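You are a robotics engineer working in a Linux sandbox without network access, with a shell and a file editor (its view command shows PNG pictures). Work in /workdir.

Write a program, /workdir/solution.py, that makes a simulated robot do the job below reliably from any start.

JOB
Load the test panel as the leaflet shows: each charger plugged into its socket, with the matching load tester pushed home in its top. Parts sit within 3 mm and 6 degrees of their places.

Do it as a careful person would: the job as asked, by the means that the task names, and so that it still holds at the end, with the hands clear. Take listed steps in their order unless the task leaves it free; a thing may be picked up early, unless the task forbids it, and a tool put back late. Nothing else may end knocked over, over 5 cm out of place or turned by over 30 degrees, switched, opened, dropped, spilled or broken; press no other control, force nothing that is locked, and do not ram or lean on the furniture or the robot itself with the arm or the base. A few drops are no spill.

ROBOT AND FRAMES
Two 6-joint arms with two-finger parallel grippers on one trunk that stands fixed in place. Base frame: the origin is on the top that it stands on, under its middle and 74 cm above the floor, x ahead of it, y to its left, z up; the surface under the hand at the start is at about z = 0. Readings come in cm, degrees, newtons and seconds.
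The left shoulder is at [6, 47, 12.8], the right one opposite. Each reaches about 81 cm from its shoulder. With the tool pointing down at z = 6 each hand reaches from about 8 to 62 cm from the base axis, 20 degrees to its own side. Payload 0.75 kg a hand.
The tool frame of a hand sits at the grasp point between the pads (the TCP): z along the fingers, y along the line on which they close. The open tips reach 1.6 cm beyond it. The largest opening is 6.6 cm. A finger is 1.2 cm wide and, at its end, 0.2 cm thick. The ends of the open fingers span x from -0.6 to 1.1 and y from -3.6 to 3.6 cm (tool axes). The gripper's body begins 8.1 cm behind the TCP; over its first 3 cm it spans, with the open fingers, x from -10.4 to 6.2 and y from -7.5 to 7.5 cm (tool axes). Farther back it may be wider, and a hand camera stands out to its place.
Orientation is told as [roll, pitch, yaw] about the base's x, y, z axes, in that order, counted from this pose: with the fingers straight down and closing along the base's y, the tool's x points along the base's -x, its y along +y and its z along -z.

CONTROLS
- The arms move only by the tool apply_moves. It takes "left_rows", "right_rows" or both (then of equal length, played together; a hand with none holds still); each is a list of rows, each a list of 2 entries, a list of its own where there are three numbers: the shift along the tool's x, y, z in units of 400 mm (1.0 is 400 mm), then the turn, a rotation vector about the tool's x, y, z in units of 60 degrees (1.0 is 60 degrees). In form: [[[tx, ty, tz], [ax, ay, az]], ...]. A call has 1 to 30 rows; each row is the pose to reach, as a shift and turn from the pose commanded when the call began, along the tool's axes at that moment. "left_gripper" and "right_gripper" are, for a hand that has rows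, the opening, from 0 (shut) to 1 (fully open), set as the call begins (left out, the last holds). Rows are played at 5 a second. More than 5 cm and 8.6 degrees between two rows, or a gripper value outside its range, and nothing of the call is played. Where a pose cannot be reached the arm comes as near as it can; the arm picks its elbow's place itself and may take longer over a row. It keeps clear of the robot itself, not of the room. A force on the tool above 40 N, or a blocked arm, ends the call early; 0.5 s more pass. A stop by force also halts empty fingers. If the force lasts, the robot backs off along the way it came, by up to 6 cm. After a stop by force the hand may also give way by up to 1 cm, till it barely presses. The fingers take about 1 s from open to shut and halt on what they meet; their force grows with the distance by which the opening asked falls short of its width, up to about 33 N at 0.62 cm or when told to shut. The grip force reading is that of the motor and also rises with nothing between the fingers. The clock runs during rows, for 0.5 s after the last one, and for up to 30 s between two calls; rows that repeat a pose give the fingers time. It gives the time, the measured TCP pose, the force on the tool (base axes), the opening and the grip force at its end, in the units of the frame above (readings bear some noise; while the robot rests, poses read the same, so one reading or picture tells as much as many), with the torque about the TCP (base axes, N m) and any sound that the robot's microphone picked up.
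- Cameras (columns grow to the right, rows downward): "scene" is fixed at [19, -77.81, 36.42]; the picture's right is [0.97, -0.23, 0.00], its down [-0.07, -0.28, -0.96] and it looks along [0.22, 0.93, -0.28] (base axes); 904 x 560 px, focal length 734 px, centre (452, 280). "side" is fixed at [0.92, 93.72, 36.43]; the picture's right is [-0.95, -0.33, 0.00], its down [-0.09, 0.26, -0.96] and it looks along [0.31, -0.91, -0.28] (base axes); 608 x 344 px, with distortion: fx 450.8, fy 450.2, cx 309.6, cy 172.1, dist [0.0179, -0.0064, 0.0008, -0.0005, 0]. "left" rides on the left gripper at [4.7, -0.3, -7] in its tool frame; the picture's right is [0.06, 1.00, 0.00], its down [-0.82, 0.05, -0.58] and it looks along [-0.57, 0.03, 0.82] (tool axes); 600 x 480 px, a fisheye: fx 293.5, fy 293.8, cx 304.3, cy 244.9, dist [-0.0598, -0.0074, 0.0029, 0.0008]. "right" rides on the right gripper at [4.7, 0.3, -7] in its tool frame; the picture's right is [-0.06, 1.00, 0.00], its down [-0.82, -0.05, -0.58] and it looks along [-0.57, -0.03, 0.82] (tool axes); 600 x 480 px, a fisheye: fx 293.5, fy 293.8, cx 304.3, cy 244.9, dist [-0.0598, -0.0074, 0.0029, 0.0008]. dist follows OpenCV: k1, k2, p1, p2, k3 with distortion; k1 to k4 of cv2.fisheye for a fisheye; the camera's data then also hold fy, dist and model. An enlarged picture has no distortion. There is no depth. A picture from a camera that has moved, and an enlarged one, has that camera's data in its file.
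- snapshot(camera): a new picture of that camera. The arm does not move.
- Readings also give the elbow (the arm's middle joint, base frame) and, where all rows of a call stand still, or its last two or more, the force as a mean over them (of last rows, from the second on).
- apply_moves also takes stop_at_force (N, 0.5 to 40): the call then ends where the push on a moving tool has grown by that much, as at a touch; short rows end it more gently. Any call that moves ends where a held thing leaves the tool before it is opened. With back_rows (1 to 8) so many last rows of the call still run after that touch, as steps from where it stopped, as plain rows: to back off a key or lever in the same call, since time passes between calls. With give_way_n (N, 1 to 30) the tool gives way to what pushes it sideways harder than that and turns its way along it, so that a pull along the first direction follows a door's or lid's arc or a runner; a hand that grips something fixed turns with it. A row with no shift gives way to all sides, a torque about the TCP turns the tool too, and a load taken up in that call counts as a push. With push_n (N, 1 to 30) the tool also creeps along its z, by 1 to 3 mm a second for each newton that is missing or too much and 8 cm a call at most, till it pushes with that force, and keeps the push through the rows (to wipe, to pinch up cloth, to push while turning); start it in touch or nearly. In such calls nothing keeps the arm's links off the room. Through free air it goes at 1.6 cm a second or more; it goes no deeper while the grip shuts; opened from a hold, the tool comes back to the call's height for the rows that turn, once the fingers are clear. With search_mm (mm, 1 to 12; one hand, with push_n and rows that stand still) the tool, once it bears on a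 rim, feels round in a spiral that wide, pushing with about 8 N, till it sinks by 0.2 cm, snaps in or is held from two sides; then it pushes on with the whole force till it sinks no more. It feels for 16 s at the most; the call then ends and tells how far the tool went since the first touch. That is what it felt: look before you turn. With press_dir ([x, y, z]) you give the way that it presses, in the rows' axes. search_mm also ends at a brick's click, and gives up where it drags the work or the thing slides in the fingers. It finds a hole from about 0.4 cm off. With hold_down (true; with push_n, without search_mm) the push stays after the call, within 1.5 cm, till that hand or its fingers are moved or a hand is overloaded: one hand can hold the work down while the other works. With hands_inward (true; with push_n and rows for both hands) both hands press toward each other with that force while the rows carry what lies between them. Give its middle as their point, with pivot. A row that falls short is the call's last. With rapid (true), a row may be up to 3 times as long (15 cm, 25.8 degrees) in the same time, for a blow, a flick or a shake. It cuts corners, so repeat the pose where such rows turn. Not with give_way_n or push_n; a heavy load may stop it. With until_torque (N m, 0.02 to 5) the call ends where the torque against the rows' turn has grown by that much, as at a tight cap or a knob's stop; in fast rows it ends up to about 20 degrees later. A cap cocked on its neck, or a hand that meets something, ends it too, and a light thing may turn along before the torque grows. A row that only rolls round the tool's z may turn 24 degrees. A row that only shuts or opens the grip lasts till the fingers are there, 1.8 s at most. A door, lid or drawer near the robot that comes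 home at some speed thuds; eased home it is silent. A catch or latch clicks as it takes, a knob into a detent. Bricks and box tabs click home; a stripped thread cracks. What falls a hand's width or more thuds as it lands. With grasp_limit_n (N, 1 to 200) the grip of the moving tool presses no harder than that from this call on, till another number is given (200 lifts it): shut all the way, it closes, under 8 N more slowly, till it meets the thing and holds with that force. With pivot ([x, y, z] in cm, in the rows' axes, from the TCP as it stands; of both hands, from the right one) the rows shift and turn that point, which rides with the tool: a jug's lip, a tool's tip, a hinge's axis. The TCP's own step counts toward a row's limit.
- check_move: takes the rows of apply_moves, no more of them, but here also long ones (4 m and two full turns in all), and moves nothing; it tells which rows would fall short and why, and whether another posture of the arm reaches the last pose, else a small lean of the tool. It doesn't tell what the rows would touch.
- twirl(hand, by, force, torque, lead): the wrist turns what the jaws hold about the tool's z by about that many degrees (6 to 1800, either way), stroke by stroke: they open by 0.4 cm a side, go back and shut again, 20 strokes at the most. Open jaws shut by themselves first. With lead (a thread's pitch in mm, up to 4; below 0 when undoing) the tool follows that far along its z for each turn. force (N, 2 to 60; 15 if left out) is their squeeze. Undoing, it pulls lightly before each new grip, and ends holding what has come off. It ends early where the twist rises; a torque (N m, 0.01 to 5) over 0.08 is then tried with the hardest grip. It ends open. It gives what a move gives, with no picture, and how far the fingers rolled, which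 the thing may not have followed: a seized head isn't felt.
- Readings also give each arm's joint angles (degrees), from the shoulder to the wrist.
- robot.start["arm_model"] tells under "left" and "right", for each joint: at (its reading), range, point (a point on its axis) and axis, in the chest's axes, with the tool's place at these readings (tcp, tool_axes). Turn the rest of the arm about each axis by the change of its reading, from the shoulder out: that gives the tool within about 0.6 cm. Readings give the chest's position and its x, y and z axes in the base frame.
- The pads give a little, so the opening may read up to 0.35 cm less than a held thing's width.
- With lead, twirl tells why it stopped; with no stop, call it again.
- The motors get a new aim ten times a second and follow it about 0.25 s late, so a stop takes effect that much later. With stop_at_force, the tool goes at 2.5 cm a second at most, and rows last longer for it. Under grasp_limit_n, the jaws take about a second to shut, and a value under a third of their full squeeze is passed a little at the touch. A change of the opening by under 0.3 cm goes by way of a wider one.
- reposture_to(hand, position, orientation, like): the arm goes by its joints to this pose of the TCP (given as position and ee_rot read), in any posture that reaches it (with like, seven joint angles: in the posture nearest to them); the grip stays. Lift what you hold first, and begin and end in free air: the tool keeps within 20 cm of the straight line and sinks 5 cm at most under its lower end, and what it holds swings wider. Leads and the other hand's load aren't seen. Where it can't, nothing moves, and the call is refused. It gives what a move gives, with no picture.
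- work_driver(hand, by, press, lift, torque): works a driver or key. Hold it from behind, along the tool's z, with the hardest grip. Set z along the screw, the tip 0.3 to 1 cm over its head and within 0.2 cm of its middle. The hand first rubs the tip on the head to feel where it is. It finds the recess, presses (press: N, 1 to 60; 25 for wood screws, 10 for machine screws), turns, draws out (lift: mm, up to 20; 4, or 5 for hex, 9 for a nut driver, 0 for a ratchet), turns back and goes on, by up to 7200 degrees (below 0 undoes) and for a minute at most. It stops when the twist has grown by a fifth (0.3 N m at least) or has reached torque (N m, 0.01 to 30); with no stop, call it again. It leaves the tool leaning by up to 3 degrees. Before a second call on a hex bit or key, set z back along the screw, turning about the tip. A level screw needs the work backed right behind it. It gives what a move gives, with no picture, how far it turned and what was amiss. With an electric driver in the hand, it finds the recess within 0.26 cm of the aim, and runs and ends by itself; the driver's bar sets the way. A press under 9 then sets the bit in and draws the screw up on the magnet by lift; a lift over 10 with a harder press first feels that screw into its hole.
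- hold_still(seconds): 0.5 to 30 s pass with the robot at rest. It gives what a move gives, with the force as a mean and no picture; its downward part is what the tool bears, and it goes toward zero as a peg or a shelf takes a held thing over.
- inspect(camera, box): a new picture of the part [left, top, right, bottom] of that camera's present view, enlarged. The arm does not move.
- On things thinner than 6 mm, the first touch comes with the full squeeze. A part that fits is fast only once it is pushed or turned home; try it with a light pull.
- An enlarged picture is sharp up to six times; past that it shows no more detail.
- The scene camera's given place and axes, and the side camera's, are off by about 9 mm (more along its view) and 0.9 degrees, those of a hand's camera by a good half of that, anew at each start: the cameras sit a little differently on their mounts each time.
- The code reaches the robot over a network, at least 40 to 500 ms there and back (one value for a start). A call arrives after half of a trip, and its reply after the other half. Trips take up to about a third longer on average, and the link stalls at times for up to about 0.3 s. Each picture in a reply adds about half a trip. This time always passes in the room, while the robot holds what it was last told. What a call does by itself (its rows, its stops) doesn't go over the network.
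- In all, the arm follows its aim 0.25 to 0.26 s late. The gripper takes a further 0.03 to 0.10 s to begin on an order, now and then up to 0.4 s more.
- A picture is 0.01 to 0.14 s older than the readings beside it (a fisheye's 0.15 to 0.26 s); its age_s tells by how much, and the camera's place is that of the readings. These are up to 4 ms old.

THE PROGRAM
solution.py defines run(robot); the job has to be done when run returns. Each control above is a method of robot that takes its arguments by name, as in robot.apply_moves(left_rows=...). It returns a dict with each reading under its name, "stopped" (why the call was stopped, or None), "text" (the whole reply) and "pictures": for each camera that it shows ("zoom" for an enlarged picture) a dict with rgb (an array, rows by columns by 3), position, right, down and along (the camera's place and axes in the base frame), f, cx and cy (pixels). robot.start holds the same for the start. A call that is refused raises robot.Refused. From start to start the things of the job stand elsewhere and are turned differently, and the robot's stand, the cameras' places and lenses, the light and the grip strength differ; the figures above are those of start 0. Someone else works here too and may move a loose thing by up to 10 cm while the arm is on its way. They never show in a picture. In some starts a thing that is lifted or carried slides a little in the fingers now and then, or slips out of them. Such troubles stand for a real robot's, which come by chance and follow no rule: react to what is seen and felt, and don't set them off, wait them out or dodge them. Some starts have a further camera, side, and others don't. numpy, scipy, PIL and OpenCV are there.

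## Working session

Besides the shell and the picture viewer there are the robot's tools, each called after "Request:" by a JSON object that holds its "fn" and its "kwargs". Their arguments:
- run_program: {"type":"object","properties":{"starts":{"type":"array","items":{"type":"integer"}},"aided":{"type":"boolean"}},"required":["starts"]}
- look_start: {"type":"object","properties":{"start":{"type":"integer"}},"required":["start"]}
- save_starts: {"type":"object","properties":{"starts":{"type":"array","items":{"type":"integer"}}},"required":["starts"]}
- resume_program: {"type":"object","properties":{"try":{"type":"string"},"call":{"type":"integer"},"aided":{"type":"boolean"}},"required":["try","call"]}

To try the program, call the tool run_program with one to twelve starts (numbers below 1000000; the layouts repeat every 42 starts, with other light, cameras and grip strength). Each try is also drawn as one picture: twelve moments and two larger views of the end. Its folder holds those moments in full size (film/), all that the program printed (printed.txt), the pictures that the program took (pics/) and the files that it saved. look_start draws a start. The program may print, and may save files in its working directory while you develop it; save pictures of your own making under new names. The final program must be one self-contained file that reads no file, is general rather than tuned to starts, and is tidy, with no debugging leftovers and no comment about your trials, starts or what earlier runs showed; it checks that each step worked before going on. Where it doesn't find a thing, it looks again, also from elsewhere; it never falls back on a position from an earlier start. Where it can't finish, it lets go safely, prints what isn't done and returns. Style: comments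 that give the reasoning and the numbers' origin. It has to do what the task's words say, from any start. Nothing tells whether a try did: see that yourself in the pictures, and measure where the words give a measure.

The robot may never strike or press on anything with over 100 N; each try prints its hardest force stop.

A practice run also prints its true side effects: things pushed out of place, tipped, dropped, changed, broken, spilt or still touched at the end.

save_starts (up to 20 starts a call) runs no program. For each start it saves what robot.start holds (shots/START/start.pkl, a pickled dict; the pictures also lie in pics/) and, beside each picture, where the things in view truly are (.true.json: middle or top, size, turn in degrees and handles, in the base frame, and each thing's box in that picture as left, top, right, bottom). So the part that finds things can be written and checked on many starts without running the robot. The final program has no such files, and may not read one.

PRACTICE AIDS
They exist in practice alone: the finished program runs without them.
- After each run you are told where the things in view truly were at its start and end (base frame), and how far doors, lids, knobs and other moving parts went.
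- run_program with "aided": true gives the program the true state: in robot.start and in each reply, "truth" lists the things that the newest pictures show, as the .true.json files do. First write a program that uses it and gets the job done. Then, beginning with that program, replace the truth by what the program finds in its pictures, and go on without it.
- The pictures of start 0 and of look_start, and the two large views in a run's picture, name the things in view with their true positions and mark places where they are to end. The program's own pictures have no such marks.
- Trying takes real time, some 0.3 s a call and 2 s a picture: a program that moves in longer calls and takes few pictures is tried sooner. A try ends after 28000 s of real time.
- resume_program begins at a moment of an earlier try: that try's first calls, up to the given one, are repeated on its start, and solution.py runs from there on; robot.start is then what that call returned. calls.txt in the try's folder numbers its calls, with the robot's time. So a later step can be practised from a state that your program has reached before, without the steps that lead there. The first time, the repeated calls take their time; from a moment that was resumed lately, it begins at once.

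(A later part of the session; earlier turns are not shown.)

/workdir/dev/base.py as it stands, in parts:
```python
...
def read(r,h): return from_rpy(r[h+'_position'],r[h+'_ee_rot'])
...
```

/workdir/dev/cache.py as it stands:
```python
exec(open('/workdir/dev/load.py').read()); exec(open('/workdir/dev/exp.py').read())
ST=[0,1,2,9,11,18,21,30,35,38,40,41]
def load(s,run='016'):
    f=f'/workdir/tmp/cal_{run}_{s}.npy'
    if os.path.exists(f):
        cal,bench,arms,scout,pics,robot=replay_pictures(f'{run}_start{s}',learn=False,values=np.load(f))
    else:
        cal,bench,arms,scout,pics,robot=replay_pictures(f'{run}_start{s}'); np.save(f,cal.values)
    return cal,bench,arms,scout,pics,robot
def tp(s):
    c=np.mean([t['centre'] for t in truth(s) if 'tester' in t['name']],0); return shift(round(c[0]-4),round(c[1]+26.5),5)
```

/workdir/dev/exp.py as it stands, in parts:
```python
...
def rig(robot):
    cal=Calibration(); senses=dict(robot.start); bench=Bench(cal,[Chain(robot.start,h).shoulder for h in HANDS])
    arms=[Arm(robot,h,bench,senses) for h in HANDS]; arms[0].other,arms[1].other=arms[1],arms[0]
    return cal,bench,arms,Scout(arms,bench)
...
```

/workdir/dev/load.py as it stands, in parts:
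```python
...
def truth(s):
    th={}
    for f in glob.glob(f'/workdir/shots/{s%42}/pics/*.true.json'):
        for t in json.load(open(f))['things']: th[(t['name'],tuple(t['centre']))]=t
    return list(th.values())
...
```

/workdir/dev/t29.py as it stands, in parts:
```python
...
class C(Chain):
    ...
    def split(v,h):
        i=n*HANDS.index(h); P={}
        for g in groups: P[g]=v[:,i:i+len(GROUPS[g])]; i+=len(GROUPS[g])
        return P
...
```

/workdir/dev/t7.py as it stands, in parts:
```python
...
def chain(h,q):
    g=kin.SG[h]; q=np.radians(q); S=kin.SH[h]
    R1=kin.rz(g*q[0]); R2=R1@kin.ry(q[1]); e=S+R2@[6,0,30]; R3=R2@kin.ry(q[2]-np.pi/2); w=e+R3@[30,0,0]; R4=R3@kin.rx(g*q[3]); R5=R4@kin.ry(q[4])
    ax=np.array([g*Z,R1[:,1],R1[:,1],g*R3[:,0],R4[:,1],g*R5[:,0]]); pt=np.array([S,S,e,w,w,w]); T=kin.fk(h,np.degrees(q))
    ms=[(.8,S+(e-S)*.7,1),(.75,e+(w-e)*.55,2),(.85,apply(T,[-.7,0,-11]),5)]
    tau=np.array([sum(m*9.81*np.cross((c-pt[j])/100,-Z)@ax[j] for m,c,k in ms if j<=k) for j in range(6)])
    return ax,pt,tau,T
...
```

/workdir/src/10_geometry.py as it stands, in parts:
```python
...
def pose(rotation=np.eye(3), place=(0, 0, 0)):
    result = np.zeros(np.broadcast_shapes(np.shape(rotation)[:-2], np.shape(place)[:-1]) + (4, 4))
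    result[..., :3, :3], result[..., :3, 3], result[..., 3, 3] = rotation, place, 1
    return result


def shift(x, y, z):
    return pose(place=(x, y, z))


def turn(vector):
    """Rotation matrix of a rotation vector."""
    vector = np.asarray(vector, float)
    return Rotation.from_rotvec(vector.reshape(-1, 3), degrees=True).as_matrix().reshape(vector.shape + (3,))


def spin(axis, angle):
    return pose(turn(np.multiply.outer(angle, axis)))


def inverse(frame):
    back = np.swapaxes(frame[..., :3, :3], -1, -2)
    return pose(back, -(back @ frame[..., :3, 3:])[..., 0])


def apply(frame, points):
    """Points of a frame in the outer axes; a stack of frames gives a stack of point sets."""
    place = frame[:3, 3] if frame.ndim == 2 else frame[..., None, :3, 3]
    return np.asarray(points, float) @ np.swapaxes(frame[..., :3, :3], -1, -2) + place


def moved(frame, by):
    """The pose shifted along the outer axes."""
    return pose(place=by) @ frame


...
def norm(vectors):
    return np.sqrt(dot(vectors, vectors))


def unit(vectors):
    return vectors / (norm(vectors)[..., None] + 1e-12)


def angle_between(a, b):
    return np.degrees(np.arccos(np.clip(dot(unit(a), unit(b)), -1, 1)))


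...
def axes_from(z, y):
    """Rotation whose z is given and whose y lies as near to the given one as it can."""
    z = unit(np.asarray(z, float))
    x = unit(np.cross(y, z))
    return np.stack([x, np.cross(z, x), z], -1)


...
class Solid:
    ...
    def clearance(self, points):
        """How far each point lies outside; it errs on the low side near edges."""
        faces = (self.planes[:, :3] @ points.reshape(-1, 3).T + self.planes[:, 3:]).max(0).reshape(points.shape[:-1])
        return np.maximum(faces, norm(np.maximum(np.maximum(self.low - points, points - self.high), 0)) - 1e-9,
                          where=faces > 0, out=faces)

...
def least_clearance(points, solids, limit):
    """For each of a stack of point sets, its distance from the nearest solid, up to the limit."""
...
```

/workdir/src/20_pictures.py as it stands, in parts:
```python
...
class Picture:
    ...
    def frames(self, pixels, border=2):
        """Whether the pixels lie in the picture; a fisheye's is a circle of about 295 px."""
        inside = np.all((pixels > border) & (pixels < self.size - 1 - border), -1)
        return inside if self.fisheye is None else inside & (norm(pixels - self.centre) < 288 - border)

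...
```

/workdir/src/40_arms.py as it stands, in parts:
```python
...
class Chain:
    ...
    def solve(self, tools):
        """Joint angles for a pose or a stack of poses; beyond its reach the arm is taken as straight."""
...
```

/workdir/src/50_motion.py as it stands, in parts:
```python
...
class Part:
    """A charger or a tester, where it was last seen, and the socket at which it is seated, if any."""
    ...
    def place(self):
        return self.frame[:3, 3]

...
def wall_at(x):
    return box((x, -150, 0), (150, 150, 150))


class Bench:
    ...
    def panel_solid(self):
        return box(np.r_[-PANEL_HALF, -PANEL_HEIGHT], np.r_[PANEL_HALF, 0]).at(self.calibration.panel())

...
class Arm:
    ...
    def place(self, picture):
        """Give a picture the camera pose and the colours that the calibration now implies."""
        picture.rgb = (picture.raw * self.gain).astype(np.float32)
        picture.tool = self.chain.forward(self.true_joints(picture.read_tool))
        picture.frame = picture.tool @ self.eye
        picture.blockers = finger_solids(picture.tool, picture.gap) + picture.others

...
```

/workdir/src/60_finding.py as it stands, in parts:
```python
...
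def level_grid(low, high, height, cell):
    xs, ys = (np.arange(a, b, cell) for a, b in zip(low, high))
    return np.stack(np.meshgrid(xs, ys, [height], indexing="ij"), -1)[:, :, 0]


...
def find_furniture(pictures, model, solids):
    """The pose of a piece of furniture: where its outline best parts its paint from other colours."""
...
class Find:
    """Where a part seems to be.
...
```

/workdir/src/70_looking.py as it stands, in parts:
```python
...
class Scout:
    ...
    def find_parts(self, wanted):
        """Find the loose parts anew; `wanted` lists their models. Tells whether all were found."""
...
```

```bash
cd /workdir; cp -r src bak/02; cat > src/80_planning.py <<'E'


# ---------------------------------------------------------------- choosing grasps
# Choices are weighed by costs: 1 is a slight drawback, and 4 is as bad as handling the part once more.

PAD = np.array([0.3, 0, 0.7])  # the middle of the pads in the tool's frame
HALF_TURNS = spin(Z, [0, 180])  # a part looks and fits the same either way round
LEAST_ROOM = 0.85  # leaves the fingers 0.25 cm and the rest of the hand 0.85 cm
PLAY = 1.2  # by how much the open fingers exceed the part, where it is tight
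LIFT, BACK_OFF = 4.0, 5.0


def backed_off(tools, distance=BACK_OFF):
    """Fingers come and go half way between their own direction and the vertical."""
    return moved(tools, distance * unit(Z - tools[..., :3, 2]))


class Grasps:
    """Ways to grip a part: the tool's poses in the part's frame, the widths gripped and the costs."""

    def __init__(self, frames, widths, costs):
        self.frames, self.widths, self.costs = np.array(frames), np.array(widths), np.array(costs, float)

    @classmethod
    def of(cls, model):
        """The fingers close across the width or the thickness, and come from the top end or tilted from it.

        The pads go a little above the body's middle; other spots, and shallower holds that keep the tips
        off the bench, cost something.
        """
        spots = ((0.5, 0, 0), (0.5, 0.35, 0.15), (0.5, 0.7, 0.8), (1.3, 0.2, 0.5), (-0.6, 0.35, 0.8))
        return cls(*zip(*[
            (pose(turn(closing * tilt) @ axes_from(-Z, closing), height * Z) @ shift(*(-PAD - shallow * Z)),
             2 * model.half @ np.abs(closing), cost)
            for closing in (X, -X, Y, -Y) for tilt in np.arange(-126, 127, 6) for height, shallow, cost in spots]))


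class Site:
    """What each grasp costs an arm at one spot, where it has a choice between a few variants of each.

    The joints' reserve is rated at once. The room round the hand is dear to work out, so that is added
    only for grasps that are in the running.
    """

    def __init__(self, arm, grasps, tools, solids, extra=0.0):
        self.arm, self.grasps, self.tools, self.solids = arm, grasps, tools, solids
        self.costs, self.checked = np.full(tools.shape[:2], np.inf), np.zeros(tools.shape[1], bool)
        sensible = (tools[..., 2, 2] < -0.15) & (np.abs(tools[..., 2, 1]) < 0.8)  # the fingers point downward
        some = tools[sensible]
        reserve = arm.reserve(arm.chain.solve(np.array([some, moved(some, LIFT * Z), backed_off(some)]))).min(0)
        self.costs[sensible] = np.where(reserve > 1, 12 / (np.abs(reserve) + 4), np.inf)
        self.costs += extra

    def check(self, indices):
        indices = indices[~self.checked[indices]]
        self.checked[indices] = True
        for width in np.unique(self.grasps.widths[indices]):
            chosen = indices[self.grasps.widths[indices] == width]
            variants, columns = np.nonzero(np.isfinite(self.costs[:, chosen]))
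            tools = self.tools[variants, chosen[columns]]
            if len(tools):
                postures = self.arm.chain.solve(np.concatenate([tools, backed_off(tools)]))
                room = self.arm.room(postures, self.solids, width + PLAY, limit=2.2).reshape(2, -1).min(0)
                tightness = 1.5 * np.maximum(2 - room, 0) ** 2
                self.costs[variants, chosen[columns]] += np.where(room > LEAST_ROOM, tightness, np.inf)

    def variant(self, index):
        return np.argmin(self.costs[:, index])


class Carry:
    """The cheapest grasp that serves an arm at all the given sites."""

    def __init__(self, *sites):
        self.sites, self.arm, self.grasps = sites, sites[0].arm, sites[0].grasps
        self.index, self.cost = None, self.totals().min()  # only a lower bound so far

    def totals(self):
        return self.grasps.costs + sum(site.costs.min(0) for site in self.sites)

    def settle(self):
        while True:
            totals = self.totals()
            order = np.argsort(totals)[:25]
            self.index, self.cost = order[0], totals[order[0]]
            if np.isinf(self.cost) or all(site.checked[self.index] for site in self.sites):
                return self
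            for site in self.sites:
                site.check(order[np.isfinite(self.totals()[order])])

    @property
    def grasp(self):
        return self.grasps.frames[self.index]

    @property
    def width(self):
        return self.grasps.widths[self.index]

    def tool(self, site):
        """The tool's pose at the first site (0) or the last (-1)."""
        return self.sites[site].tools[self.sites[site].variant(self.index), self.index]

    @property
    def goal(self):
        """Where the part ends."""
        return self.tool(-1) @ inverse(self.grasp)


def cheapest(carries):
    best = min(carries, key=lambda carry: carry.cost).settle()
    return min([best] + [carry.settle() for carry in carries if carry.cost < best.cost], key=lambda carry: carry.cost)


class Planner:
    """Works out which hand takes a part, how, and whether it has to lay it down on the way."""

    REGRIP = 4.0

    def __init__(self, arms, bench):
        self.arms, self.bench = arms, bench
        self.grasps = {model: Grasps.of(model) for model in MODELS.values()}

    def pick_site(self, arm, part):
        """Beside something tall the hand may lean out of square; the part turns square as the fingers shut."""
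        grasps, skews = self.grasps[part.model], np.array([0, -8, 8, -15, 15])
        tools = part.frame @ grasps.frames @ (shift(*PAD) @ spin(X, skews) @ shift(*-PAD))[:, None]
        return Site(arm, grasps, tools, self.bench.solids([part]), np.abs(skews)[:, None] / 5)

    def rest_site(self, arm, part, frame, grasps=None):
        grasps = grasps or self.grasps[part.model]
        return Site(arm, grasps, (frame @ HALF_TURNS)[:, None] @ grasps.frames, self.bench.solids([part]))

    def seat_site(self, arm, part, seat, grasps=None):
        """A slanted hand bends under its push, most of all where it slants across the arm's own plane."""
        site = self.rest_site(arm, part, seat, grasps)
        fingers, across = site.tools[..., :3, 2], unit(np.cross(seat[:3, 3] - arm.chain.shoulder, Z))
        site.costs += (angle_between(fingers, -Z) / 32) ** 2 + 2 * (fingers @ across) ** 2
        return site

    def rests(self, part):
        """Poses in which the part can be laid down: on a free socket, or on free bench that both arms reach."""
        panel, solids = self.bench.calibration.panel(), self.bench.solids([part])
        spots = level_grid((10, -20), (46, 40), 0, 2).reshape(-1, 3)
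        local = apply(inverse(panel), spots)
        off_cable = (local[:, 0] < 0) | (local[:, 1] > 8)  # the panel's cable runs back and to the right
        spots = spots[off_cable & (least_clearance(spots[:, None] + Z, solids, 6) > 5.5)]
        places = []
        for spot in sorted(spots, key=lambda spot: abs(spot[1]) + 0.3 * spot[0]):
            if len(places) < 4 and all(norm(spot - other) > 7 for other in places):
                places.append(spot)
        taken = [other.place for other in self.bench.parts if other is not part]
        places += [socket for socket in apply(panel, SOCKETS) if all(norm(socket - other) > 6 for other in taken)]
        return [moved(spin(Z, yaw) @ rest, place + height * Z) for place in places for yaw in range(0, 360, 45)
                for rest, height in ((spin(Y, 90), part.model.half[0]), (spin(X, 90), part.model.half[1]))]

    def direct(self, part, seat):
        return cheapest([Carry(self.pick_site(arm, part), self.seat_site(arm, part, seat)) for arm in self.arms])

    def by_way_of_rest(self, part, seat, firsts, limit=np.inf):
        """The first leg of the cheapest way with a rest, if that costs less than the limit.

        `firsts` are the sites where the part can be had. Rests are tried in the order of their lower bounds.
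        """
        seats = [self.seat_site(arm, part, seat) for arm in self.arms]
        options = []
        for frame in self.rests(part):
            there = [Carry(site, self.rest_site(site.arm, part, frame, site.grasps)) for site in firsts]
            if min(carry.cost for carry in there) < limit:
                onward = [Carry(self.rest_site(site.arm, part, frame), site) for site in seats]
                options.append((sum(min(carry.cost for carry in leg) for leg in (there, onward)), there, onward))
        best, feasible = None, 0
        for bound, there, onward in sorted(options, key=lambda option: option[0]):
            if bound >= limit or feasible == 8:
                break
            first = cheapest(there)
            cost = first.cost + (cheapest(onward).cost if first.cost < limit else 0)
            feasible += np.isfinite(cost)
            if cost < limit:
                best, limit = first, cost
        return best

    def plan(self, part, seat):
        """The next carry for a part on its way to its seat, and whether it ends there."""
        direct = self.direct(part, seat)
        if direct.cost > self.REGRIP + 3:  # two carries cost at least 3 between them
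            picks = [Carry(self.pick_site(arm, part)).settle() for arm in self.arms]
            picks = [carry.sites[0] for carry in picks if np.isfinite(carry.cost)]
            first = picks and self.by_way_of_rest(part, seat, picks, direct.cost - self.REGRIP)
            if first:
                return first, False
        return (direct, True) if np.isfinite(direct.cost) else (None, False)
E
python3 - <<'E'
import json,glob
for s in (0,3,9,7,38):
    th={}
    for f in glob.glob(f'/workdir/shots/{s}/pics/*.true.json'):
        for t in json.load(open(f))['things']: th[(t['name'],tuple(t['centre']))]=t
    print(s,len(th),[ (t['name'][:5],t['centre'],t['yaw'],t['tilt']) for t in th.values() if 'charger' in t['name']])
E
grep -n "yaw" dev/t2[0-9].py | head -20
```

```text
0 13 [('white', [22.2, 26.7, 1.4], -155.0, 90), ('black', [50.6, 12.4, 1.4], 94.0, 90), ('green', [50.8, 32.0, 1.4], -20.0, 90), ('green', [40.3, 48.0, 1.4], 68.0, 90), ('white', [22.1, 40.2, 1.4], -31.0, 90), ('black', [43.7, 16.0, 3.3], 179.0, 17)]
3 13 [('white', [18.5, 27.9, 1.4], -165.0, 90), ('black', [60.1, 23.8, 1.4], -44.0, 90), ('green', [57.1, 36.9, 1.4], -78.0, 90), ('green', [43.3, 45.4, 1.4], 93.0, 90), ('white', [26.8, 32.2, 2.2], 122.0, 90), ('black', [48.7, 10.6, 1.4], 86.0, 90)]
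9 12 [('white', [9.8, 12.8, 1.4], -96.0, 90), ('black', [35.2, 17.0, 1.4], -10.0, 90), ('green', [33.6, 25.9, 1.4], -89.0, 90), ('green', [34.1, -0.9, 1.4], -68.0, 90), ('white', [30.5, 39.7, 1.4], 175.0, 90), ('black', [12.9, 33.5, 2.2], -80.0, 90)]
7 13 [('white', [35.5, 50.8, 1.4], 88.0, 90), ('black', [5.8, 15.2, 1.4], -128.0, 90), ('green', [4.6, 29.3, 1.4], -39.0, 90), ('green', [37.6, 22.6, 1.4], 161.0, 90), ('white', [23.4, 39.7, 4.2], -90.0, 0), ('black', [48.1, 33.9, 1.4], 77.0, 90)]
38 13 [('white', [42.3, 5.2, 1.4], 140.0, 90), ('black', [47.4, 36.5, 1.4], 65.0, 90), ('green', [43.0, -10.0, 1.6], -2.0, 81), ('green', [37.1, 15.8, 3.4], -27.0, 3), ('white', [17.4, 31.6, 1.4], 22.0, 90), ('black', [43.1, 18.2, 1.4], 90.0, 90)]
dev/t21.py:4:    cal,bench,arms,scout,pics,robot=load(s); lf=[t for t in truth(s) if t['name']=='leaflet'][0]; F=shift(*lf['centre'][:2],0)@spin(Z,lf['yaw']+90); print(s,lf['centre'],lf['yaw'],cal.values[24:26])
dev/t22.py:8:    cal,bench,arms,scout,pics,robot=load(s); lf=[t for t in truth(s) if t['name']=='leaflet'][0]; F=shift(*lf['centre'][:2],0)@spin(Z,lf['yaw']+90)
dev/t25.py:12:            G=[W@shift(*c)@spin(Z,t['yaw']+k)@spin(Y,90)@shift(0,0,.95) for k in (90,270)]
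```

```bash
cd /workdir; cat > dev/t40.py <<'E'
exec(open('/workdir/dev/t33.py').read().split("if __name__")[0])
for s in map(int,sys.argv[1:]):
    cal,bench,arms,scout,pics,robot=load(s); W=cal.panel()@inverse(tp(s))
    scout.pictures=scout.pictures[:19]; scout.find_furniture(); scout.look_closely=lambda p:Find(p.frame,.5)
    scout.find_parts(2*list(MODELS.values()))
    pickle.dump([(p.model.colour,inverse(W)@p.frame) for p in bench.parts],open(f'tmp/parts_{s}.pkl','wb'))
E
(python3 dev/t40.py 0 9 1 2 11 18 > tmp/o1 2>&1 & python3 dev/t40.py 21 30 35 38 40 41 > tmp/o2 2>&1; wait); cat tmp/o1 tmp/o2
cat > dev/t41.py <<'E'
exec(open('/workdir/dev/cache.py').read())
class R: pass
def world(s,seed=0):
    rng=np.random.default_rng(s+100*seed)
    robot=R(); robot.start=pickle.load(open(f'/workdir/shots/{s}/start.pkl','rb')); cal,bench,arms,scout=rig(robot)
    P=tp(s); cal.values[-3:]=P[0,3],P[1,3],0; cal.knows_panel=True; bench.floor=0; th=truth(s)
    lf=[t for t in th if t['name']=='leaflet'][0]; F=shift(*lf['centre'][:2],0)@spin(Z,lf['yaw']+90)@shift(-9.65,0,0)
    for m,T in zip(FURNITURE,(F,P@shift(4,27.5,-5),P@shift(4,-26.5,-5))): bench.furniture[m.name]=m.solid.at(T)
    bench.furniture['wall']=wall_at(F[0,3]+15)
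    if os.path.exists(f'tmp/parts_{s}.pkl') and seed==0:
        bench.parts=[Part(MODELS[c],T) for c,T in pickle.load(open(f'tmp/parts_{s}.pkl','rb'))]
    else:
        for t in th:
            if 'charger' in t['name']:
                k=180*rng.integers(2); B=shift(*t['centre'])@spin(Z,t['yaw']-90)
                if t['tilt']<45: T=B@shift(0,0,.95)
                elif t['centre'][2]>2: T=B@spin(Z,k)@spin(X,90)@shift(0,0,.95)
                else: T=B@spin(Z,k)@spin(Y,90)@shift(0,0,.95)
                bench.parts.append(Part(MODELS[t['name'].split()[0]],T))
        for x in (-3.6,3.6):
            for y,c in ((5.3,'red'),(0,'blue'),(-5.3,'yellow')): bench.parts.append(Part(MODELS[c],P@shift(4+x,-26.5+y,-.8)))
    return cal,bench,arms
LAY=[dict(charger=MODELS[a],tester=MODELS[b]) for a,b in (('white','yellow'),('black','red'),('green','blue'),('green','blue'),('white','yellow'),('black','red'))]
if __name__=='__main__':
  seed=int(sys.argv[1])
  for s in map(int,sys.argv[2:]):
    cal,bench,arms=world(s,seed); pl=Planner(arms,bench); t0=time.process_time(); out=[]
    for kind,h,order in (('charger',2.5,(2,1,0,5,4,3)),('tester',7.6,range(6))):
        for k in order:
            seat=cal.panel()@shift(*SOCKETS[k]+h*Z); cands=[p for p in bench.parts if p.model is LAY[k][kind] and p.socket is None]
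            cands.sort(key=lambda p:pl.direct(p,seat).cost); txt='' if cands else '-'
            for p in cands:
                for n in range(3):
                    c,done=pl.plan(p,seat)
                    if c is None: txt+=f'FAIL{p.place.round()}'; break
                    p.frame=c.goal; sk=c.sites[0].variant(c.index)
                    txt+=c.arm.hand[0].upper()+('*' if sk else '')+(f'{angle_between(c.tool(-1)[:3,2],-Z):.0f}({c.cost:.0f})' if done else ('p' if p.place[2]>5 else 't')+f'({c.cost:.0f})')
                    if done: p.socket=k; break
                if p.socket is not None: break
            out.append(txt)
        out.append('|')
    print(s,tp(s)[:2,3],' '.join(out),round(time.process_time()-t0),flush=True)
E
(python3 dev/t41.py 0 $(seq 0 2 41) > tmp/o1 2>&1 & python3 dev/t41.py 0 $(seq 1 2 41) > tmp/o2 2>&1; wait); cat tmp/o1 tmp/o2 | sort -n
```

```text
                   ~~~~~^^^^^^^^
                   ~~~~~^^^^^^^^
       ~~~~~~~~~~~~~~~~~~~~~~~~~~~~~~~~~~~~~~~^^^
       ~~~~~~~~~~~~~~~~~~~~~~~~~~~~~~~~~~~~~~~^^^
    cal,bench,arms=world(s,seed); pl=Planner(arms,bench); t0=time.process_time(); out=[]
    cal,bench,arms=world(s,seed); pl=Planner(arms,bench); t0=time.process_time(); out=[]
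    lf=[t for t in th if t['name']=='leaflet'][0]; F=shift(*lf['centre'][:2],0)@spin(Z,lf['yaw']+90)@shift(-9.65,0,0)
    lf=[t for t in th if t['name']=='leaflet'][0]; F=shift(*lf['centre'][:2],0)@spin(Z,lf['yaw']+90)@shift(-9.65,0,0)
  File "/workdir/dev/t41.py", line 27, in <module>
  File "/workdir/dev/t41.py", line 27, in <module>
  File "/workdir/dev/t41.py", line 7, in world
  File "/workdir/dev/t41.py", line 7, in world
0 [33.  1.] L48(5) L12(1) L42(4) Lp(2)R18(2) L54(7) L48(5) | R36(2) R18(1) R6(1) R24(1) R6(1) R0(1) | 4
IndexError: list index out of range
IndexError: list index out of range
Traceback (most recent call last):
Traceback (most recent call last):
1 [33. -4.] Rp(2)R12(2) L48(5) L12(1) Lp(2)R18(2) L36(4) L42(5) | R24(1) R6(1) R6(1) R12(1) R6(1) R0(1) | 8
2 [28. -9.] Rp(2)R12(2) L42(5) L6(2) Lp(2)R18(2) L48(6) L*48(7) | R6(1) R0(1) R0(1) R6(1) R0(1) R0(1) | 13
3 [33.  1.] L42(5) L*36(7) L60(7) Lp(2)R18(2) Lp(2)L12(1) L54(6) | R36(2) R18(1) R6(1) R18(2) R6(1) R0(1) | 8
4 [28.  6.] L36(4) L48(5) L48(4) Lp(2)L12(2) Lp(1)L12(2) L48(5) | R36(3) R18(1) R6(1) R30(2) R12(1) R0(1) | 10
5 [28.  6.] L48(5) Lp(2)L12(2) L54(6) Lp(2)L12(2) Lp(2)L12(2) L54(6) | R36(3) R18(1) R6(1) R30(2) R12(1) R0(1) | 12
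6 [ 33. -14.] R36(4) R54(6) L36(4) FAIL[46. 15.  1.] Lp(2)R24(2) Lt(2)R36(4) | R6(1) R0(1) R0(1) R0(1) R0(1) R0(1) | 7
7 [23.  6.] Lp(2)R18(2) L*36(7) L6(1) Lp(2)L12(2) L42(6) Lp(2)L12(2) | R30(2) R18(1) R0(1) R24(2) R12(1) R0(1) | 12
8 [33.  1.] R48(5) L54(5) L54(6) L36(5) Lp(2)L12(2) L60(7) | R36(2) R18(1) R6(1) R18(2) R6(1) R0(1) | 8
```

```bash
cd /workdir; python3 - <<'E'
p='dev/t41.py'; s=open(p).read()
s=s.replace("lf=[t for t in th if t['name']=='leaflet'][0];","lf=([t for t in th if t['name']=='leaflet']+[dict(centre=(P[0,3]+32,P[1,3]),yaw=-90)])[0];")
open(p,'w').write(s)
E
(python3 dev/t41.py 0 $(seq 10 2 41) > tmp/o1 2>&1 & python3 dev/t41.py 0 $(seq 9 2 41) > tmp/o2 2>&1; wait); cat tmp/o1 tmp/o2 | sort -n
```

```text
9 [18. -4.] Rp(2)R24(2) R48(5) L36(4) Lp(1)R18(3) L*36(6) L54(9) | R12(1) R0(1) R0(1) R6(1) R6(1) R0(1) | 14
10 [23. -9.] R48(5) L48(5) L36(4) Lp(2)R24(2) Lp(2)R24(2) R42(5) | R6(1) R0(1) R0(1) R6(1) R6(1) R0(1) | 13
11 [33. -4.] R54(6) L48(5) L36(4) Lp(2)R18(2) FAIL[40. 11.  2.] Rp(2)L24(3) | R24(1) R6(1) R0(1) R12(1) R6(1) R0(1) | 8
12 [28.  1.] L36(5) L*42(7) Lp(3)L18(2) Lp(2)R18(2) Lp(1)L18(2) Rp(4)L24(3) | R24(2) R6(1) R6(1) R18(1) R6(1) R0(1) | 20
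13 [28.  6.] L54(5) L60(6) L54(6) Lp(2)L12(2) Lp(2)L12(2) Lp(1)L12(2) | R36(3) R18(1) R6(1) R30(2) R12(1) R0(1) | 13
14 [33.  1.] Lp(2)R18(2) L36(4) L36(4) Lp(2)R18(2) FAIL[46. 20.  1.] Lp(2)L12(2) | R36(2) R18(1) R6(1) R18(2) R6(1) R0(1) | 9
15 [33.  6.] L54(6) L36(4) L54(6) L54(5) Lp(2)L12(2) L36(4) | R48(3) R24(2) R12(1) R30(2) R18(1) R0(1) | 6
16 [28.  1.] R54(7) L54(5) Lp(2)L12(2) L54(8) FAIL[41. 30.  1.] Rp(2)L24(2) | R24(2) R6(1) R6(1) R18(1) R6(1) R0(1) | 17
17 [33.  6.] L*36(7) L36(4) L36(3) L*48(10) Lp(2)L12(2) Lp(2)L12(2) | R48(3) R24(2) R12(1) R30(2) R18(1) R0(1) | 10
18 [33. -4.] R60(6) L48(5) L48(5) Lp(2)R18(2) Lp(2)R18(2) L60(8) | R24(1) R6(1) R6(1) R12(1) R6(1) R0(1) | 9
19 [33.  6.] L36(4) Lp(2)L12(2) L48(4) Lp(2)L12(2) L48(6) Lp(3)L12(2) | R48(3) R24(2) R12(1) R30(2) R18(1) R0(1) | 10
20 [33. -4.] L36(2) L54(6) L36(4) L60(8) Lp(3)R18(2) Lp(2)L24(3) | R24(1) R6(1) R6(1) R12(1) R6(1) R0(1) | 8
21 [28.  1.] L18(2) L60(8) L*36(7) Lp(2)R18(2) Lp(2)L18(2) L42(4) | R24(2) R6(1) R6(1) R18(1) R6(1) R0(1) | 9
22 [28. -9.] Lp(2)R18(2) L48(6) L48(5) Lp(2)R18(2) Lp(3)R18(2) L48(5) | R6(1) R0(1) R6(1) R6(1) R6(1) R0(1) | 9
23 [33.  6.] L*54(7) L48(4) L42(5) Lp(2)L12(2) L*36(6) R*t(4)L36(3) | R48(3) R24(2) R12(1) R30(2) R18(1) R0(1) | 7
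24 [28. -4.] R42(5) L54(6) Lp(2)L18(2) R66(8) Lp(2)R18(2) L54(7) | R12(1) R6(1) R6(1) R12(1) R6(1) R0(1) | 10
25 [28.  1.] L54(6) L48(5) L48(5) Lp(2)R18(2) FAIL[40. 14.  1.] FAIL[41.  9.  1.] | R24(2) R6(1) R6(1) R18(1) R6(1) R0(1) | 7
26 [23.  6.] Lp(3)L12(2) Lp(2)L12(2) Lp(1)L12(2) Lp(2)L12(2) Lp(2)L12(2) Lp(2)L12(2) | R30(2) R18(1) R0(1) R24(2) R12(1) R0(1) | 12
27 [28. -9.] Lp(3)R18(2) L42(5) Lp(2)L12(2) Rp(2)R12(2) FAIL[23. 22.  1.] FAIL[33. 31.  1.] | R6(1) R0(1) R6(1) R6(1) R6(1) R0(1) | 11
28 [23. -4.] L60(8) R48(5) L42(5) Lp(2)R18(2) Lp(2)L12(2) Rp(2)L12(2) | R12(1) R0(1) R0(1) R6(1) R6(1) R0(1) | 10
29 [33.  1.] Lp(2)R18(2) L36(4) L36(4) L36(5) L54(6) L*p(6)L12(2) | R36(2) R18(1) R6(1) R18(2) R6(1) R0(1) | 8
30 [23. -4.] L60(8) L60(8) L6(1) FAIL[36.  1.  1.] L42(6) Rp(2)L12(2) | R12(1) R0(1) R0(1) R6(1) R6(1) R0(1) | 10
31 [33.  6.] Lp(2)R18(2) L36(4) L36(5) Lp(2)L12(2) Lp(3)L12(2) Lp(2)L12(2) | R48(3) R24(2) R12(1) R30(2) R18(1) R0(1) | 11
32 [33. -4.] Lp(2)R18(2) L36(4) L36(3) R48(5) Lp(2)R18(2) Lp(2)L24(3) | R24(1) R6(1) R6(1) R12(1) R6(1) R0(1) | 7
33 [33.  6.] L48(5) L48(7) Lp(2)L12(2) Lp(2)L12(2) Lp(5)L24(3) Rp(5)L24(3) | R48(3) R24(2) R12(1) R30(2) R18(1) R0(1) | 11
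34 [28. -4.] Lp(2)R18(2) L36(4) L48(5) Lp(2)R18(2) Lp(2)R18(2) L36(4) | R12(1) R6(1) R6(1) R12(1) R6(1) R0(1) | 8
35 [18. -4.] Lp(2)R24(2) Lp(2)L12(2) L48(6) Rp(2)R18(2) Lp(3)L24(3) Lp(2)L18(3) | R12(1) R0(1) R0(1) R6(1) R6(1) R0(1) | 18
36 [18. -4.] Lp(2)R24(2) L42(6) L54(8) Lp(2)R18(2) Lp(2)L18(3) Rp(2)L18(3) | R12(1) R0(1) R0(1) R6(1) R6(1) R0(1) | 16
37 [33. -9.] Lp(2)R24(2) R60(7) L42(5) Rp(2)R12(2) L60(8) L54(6) | R12(1) R6(1) R0(1) R6(1) R6(1) R6(1) | 10
38 [28.  1.] L24(2) Lp(2)L18(2) L60(6) Lp(2)R18(2) Lp(2)L18(2) R48(5) | R24(2) R6(1) R6(1) R18(1) R6(1) R0(1) | 9
39 [33. -9.] R48(5) L48(5) L36(4) Lp(2)R30(3) L*36(7) Lp(2)L24(3) | R12(1) R6(1) R0(1) R6(1) R6(1) R6(1) | 5
40 [33. 11.] L48(5) Lp(2)L12(2) L36(4) Lp(2)L12(2) L48(5) L42(5) | R60(5) L18(2) R18(1) L36(3) R24(2) R12(1) | 6
41 [23. -4.] Lp(2)R18(2) L42(5) R12(1) Lp(2)R18(2) Lp(2)L12(2) L*t(6)L36(4) | R12(1) R0(1) R0(1) R6(1) R6(1) R0(1) | 9
```

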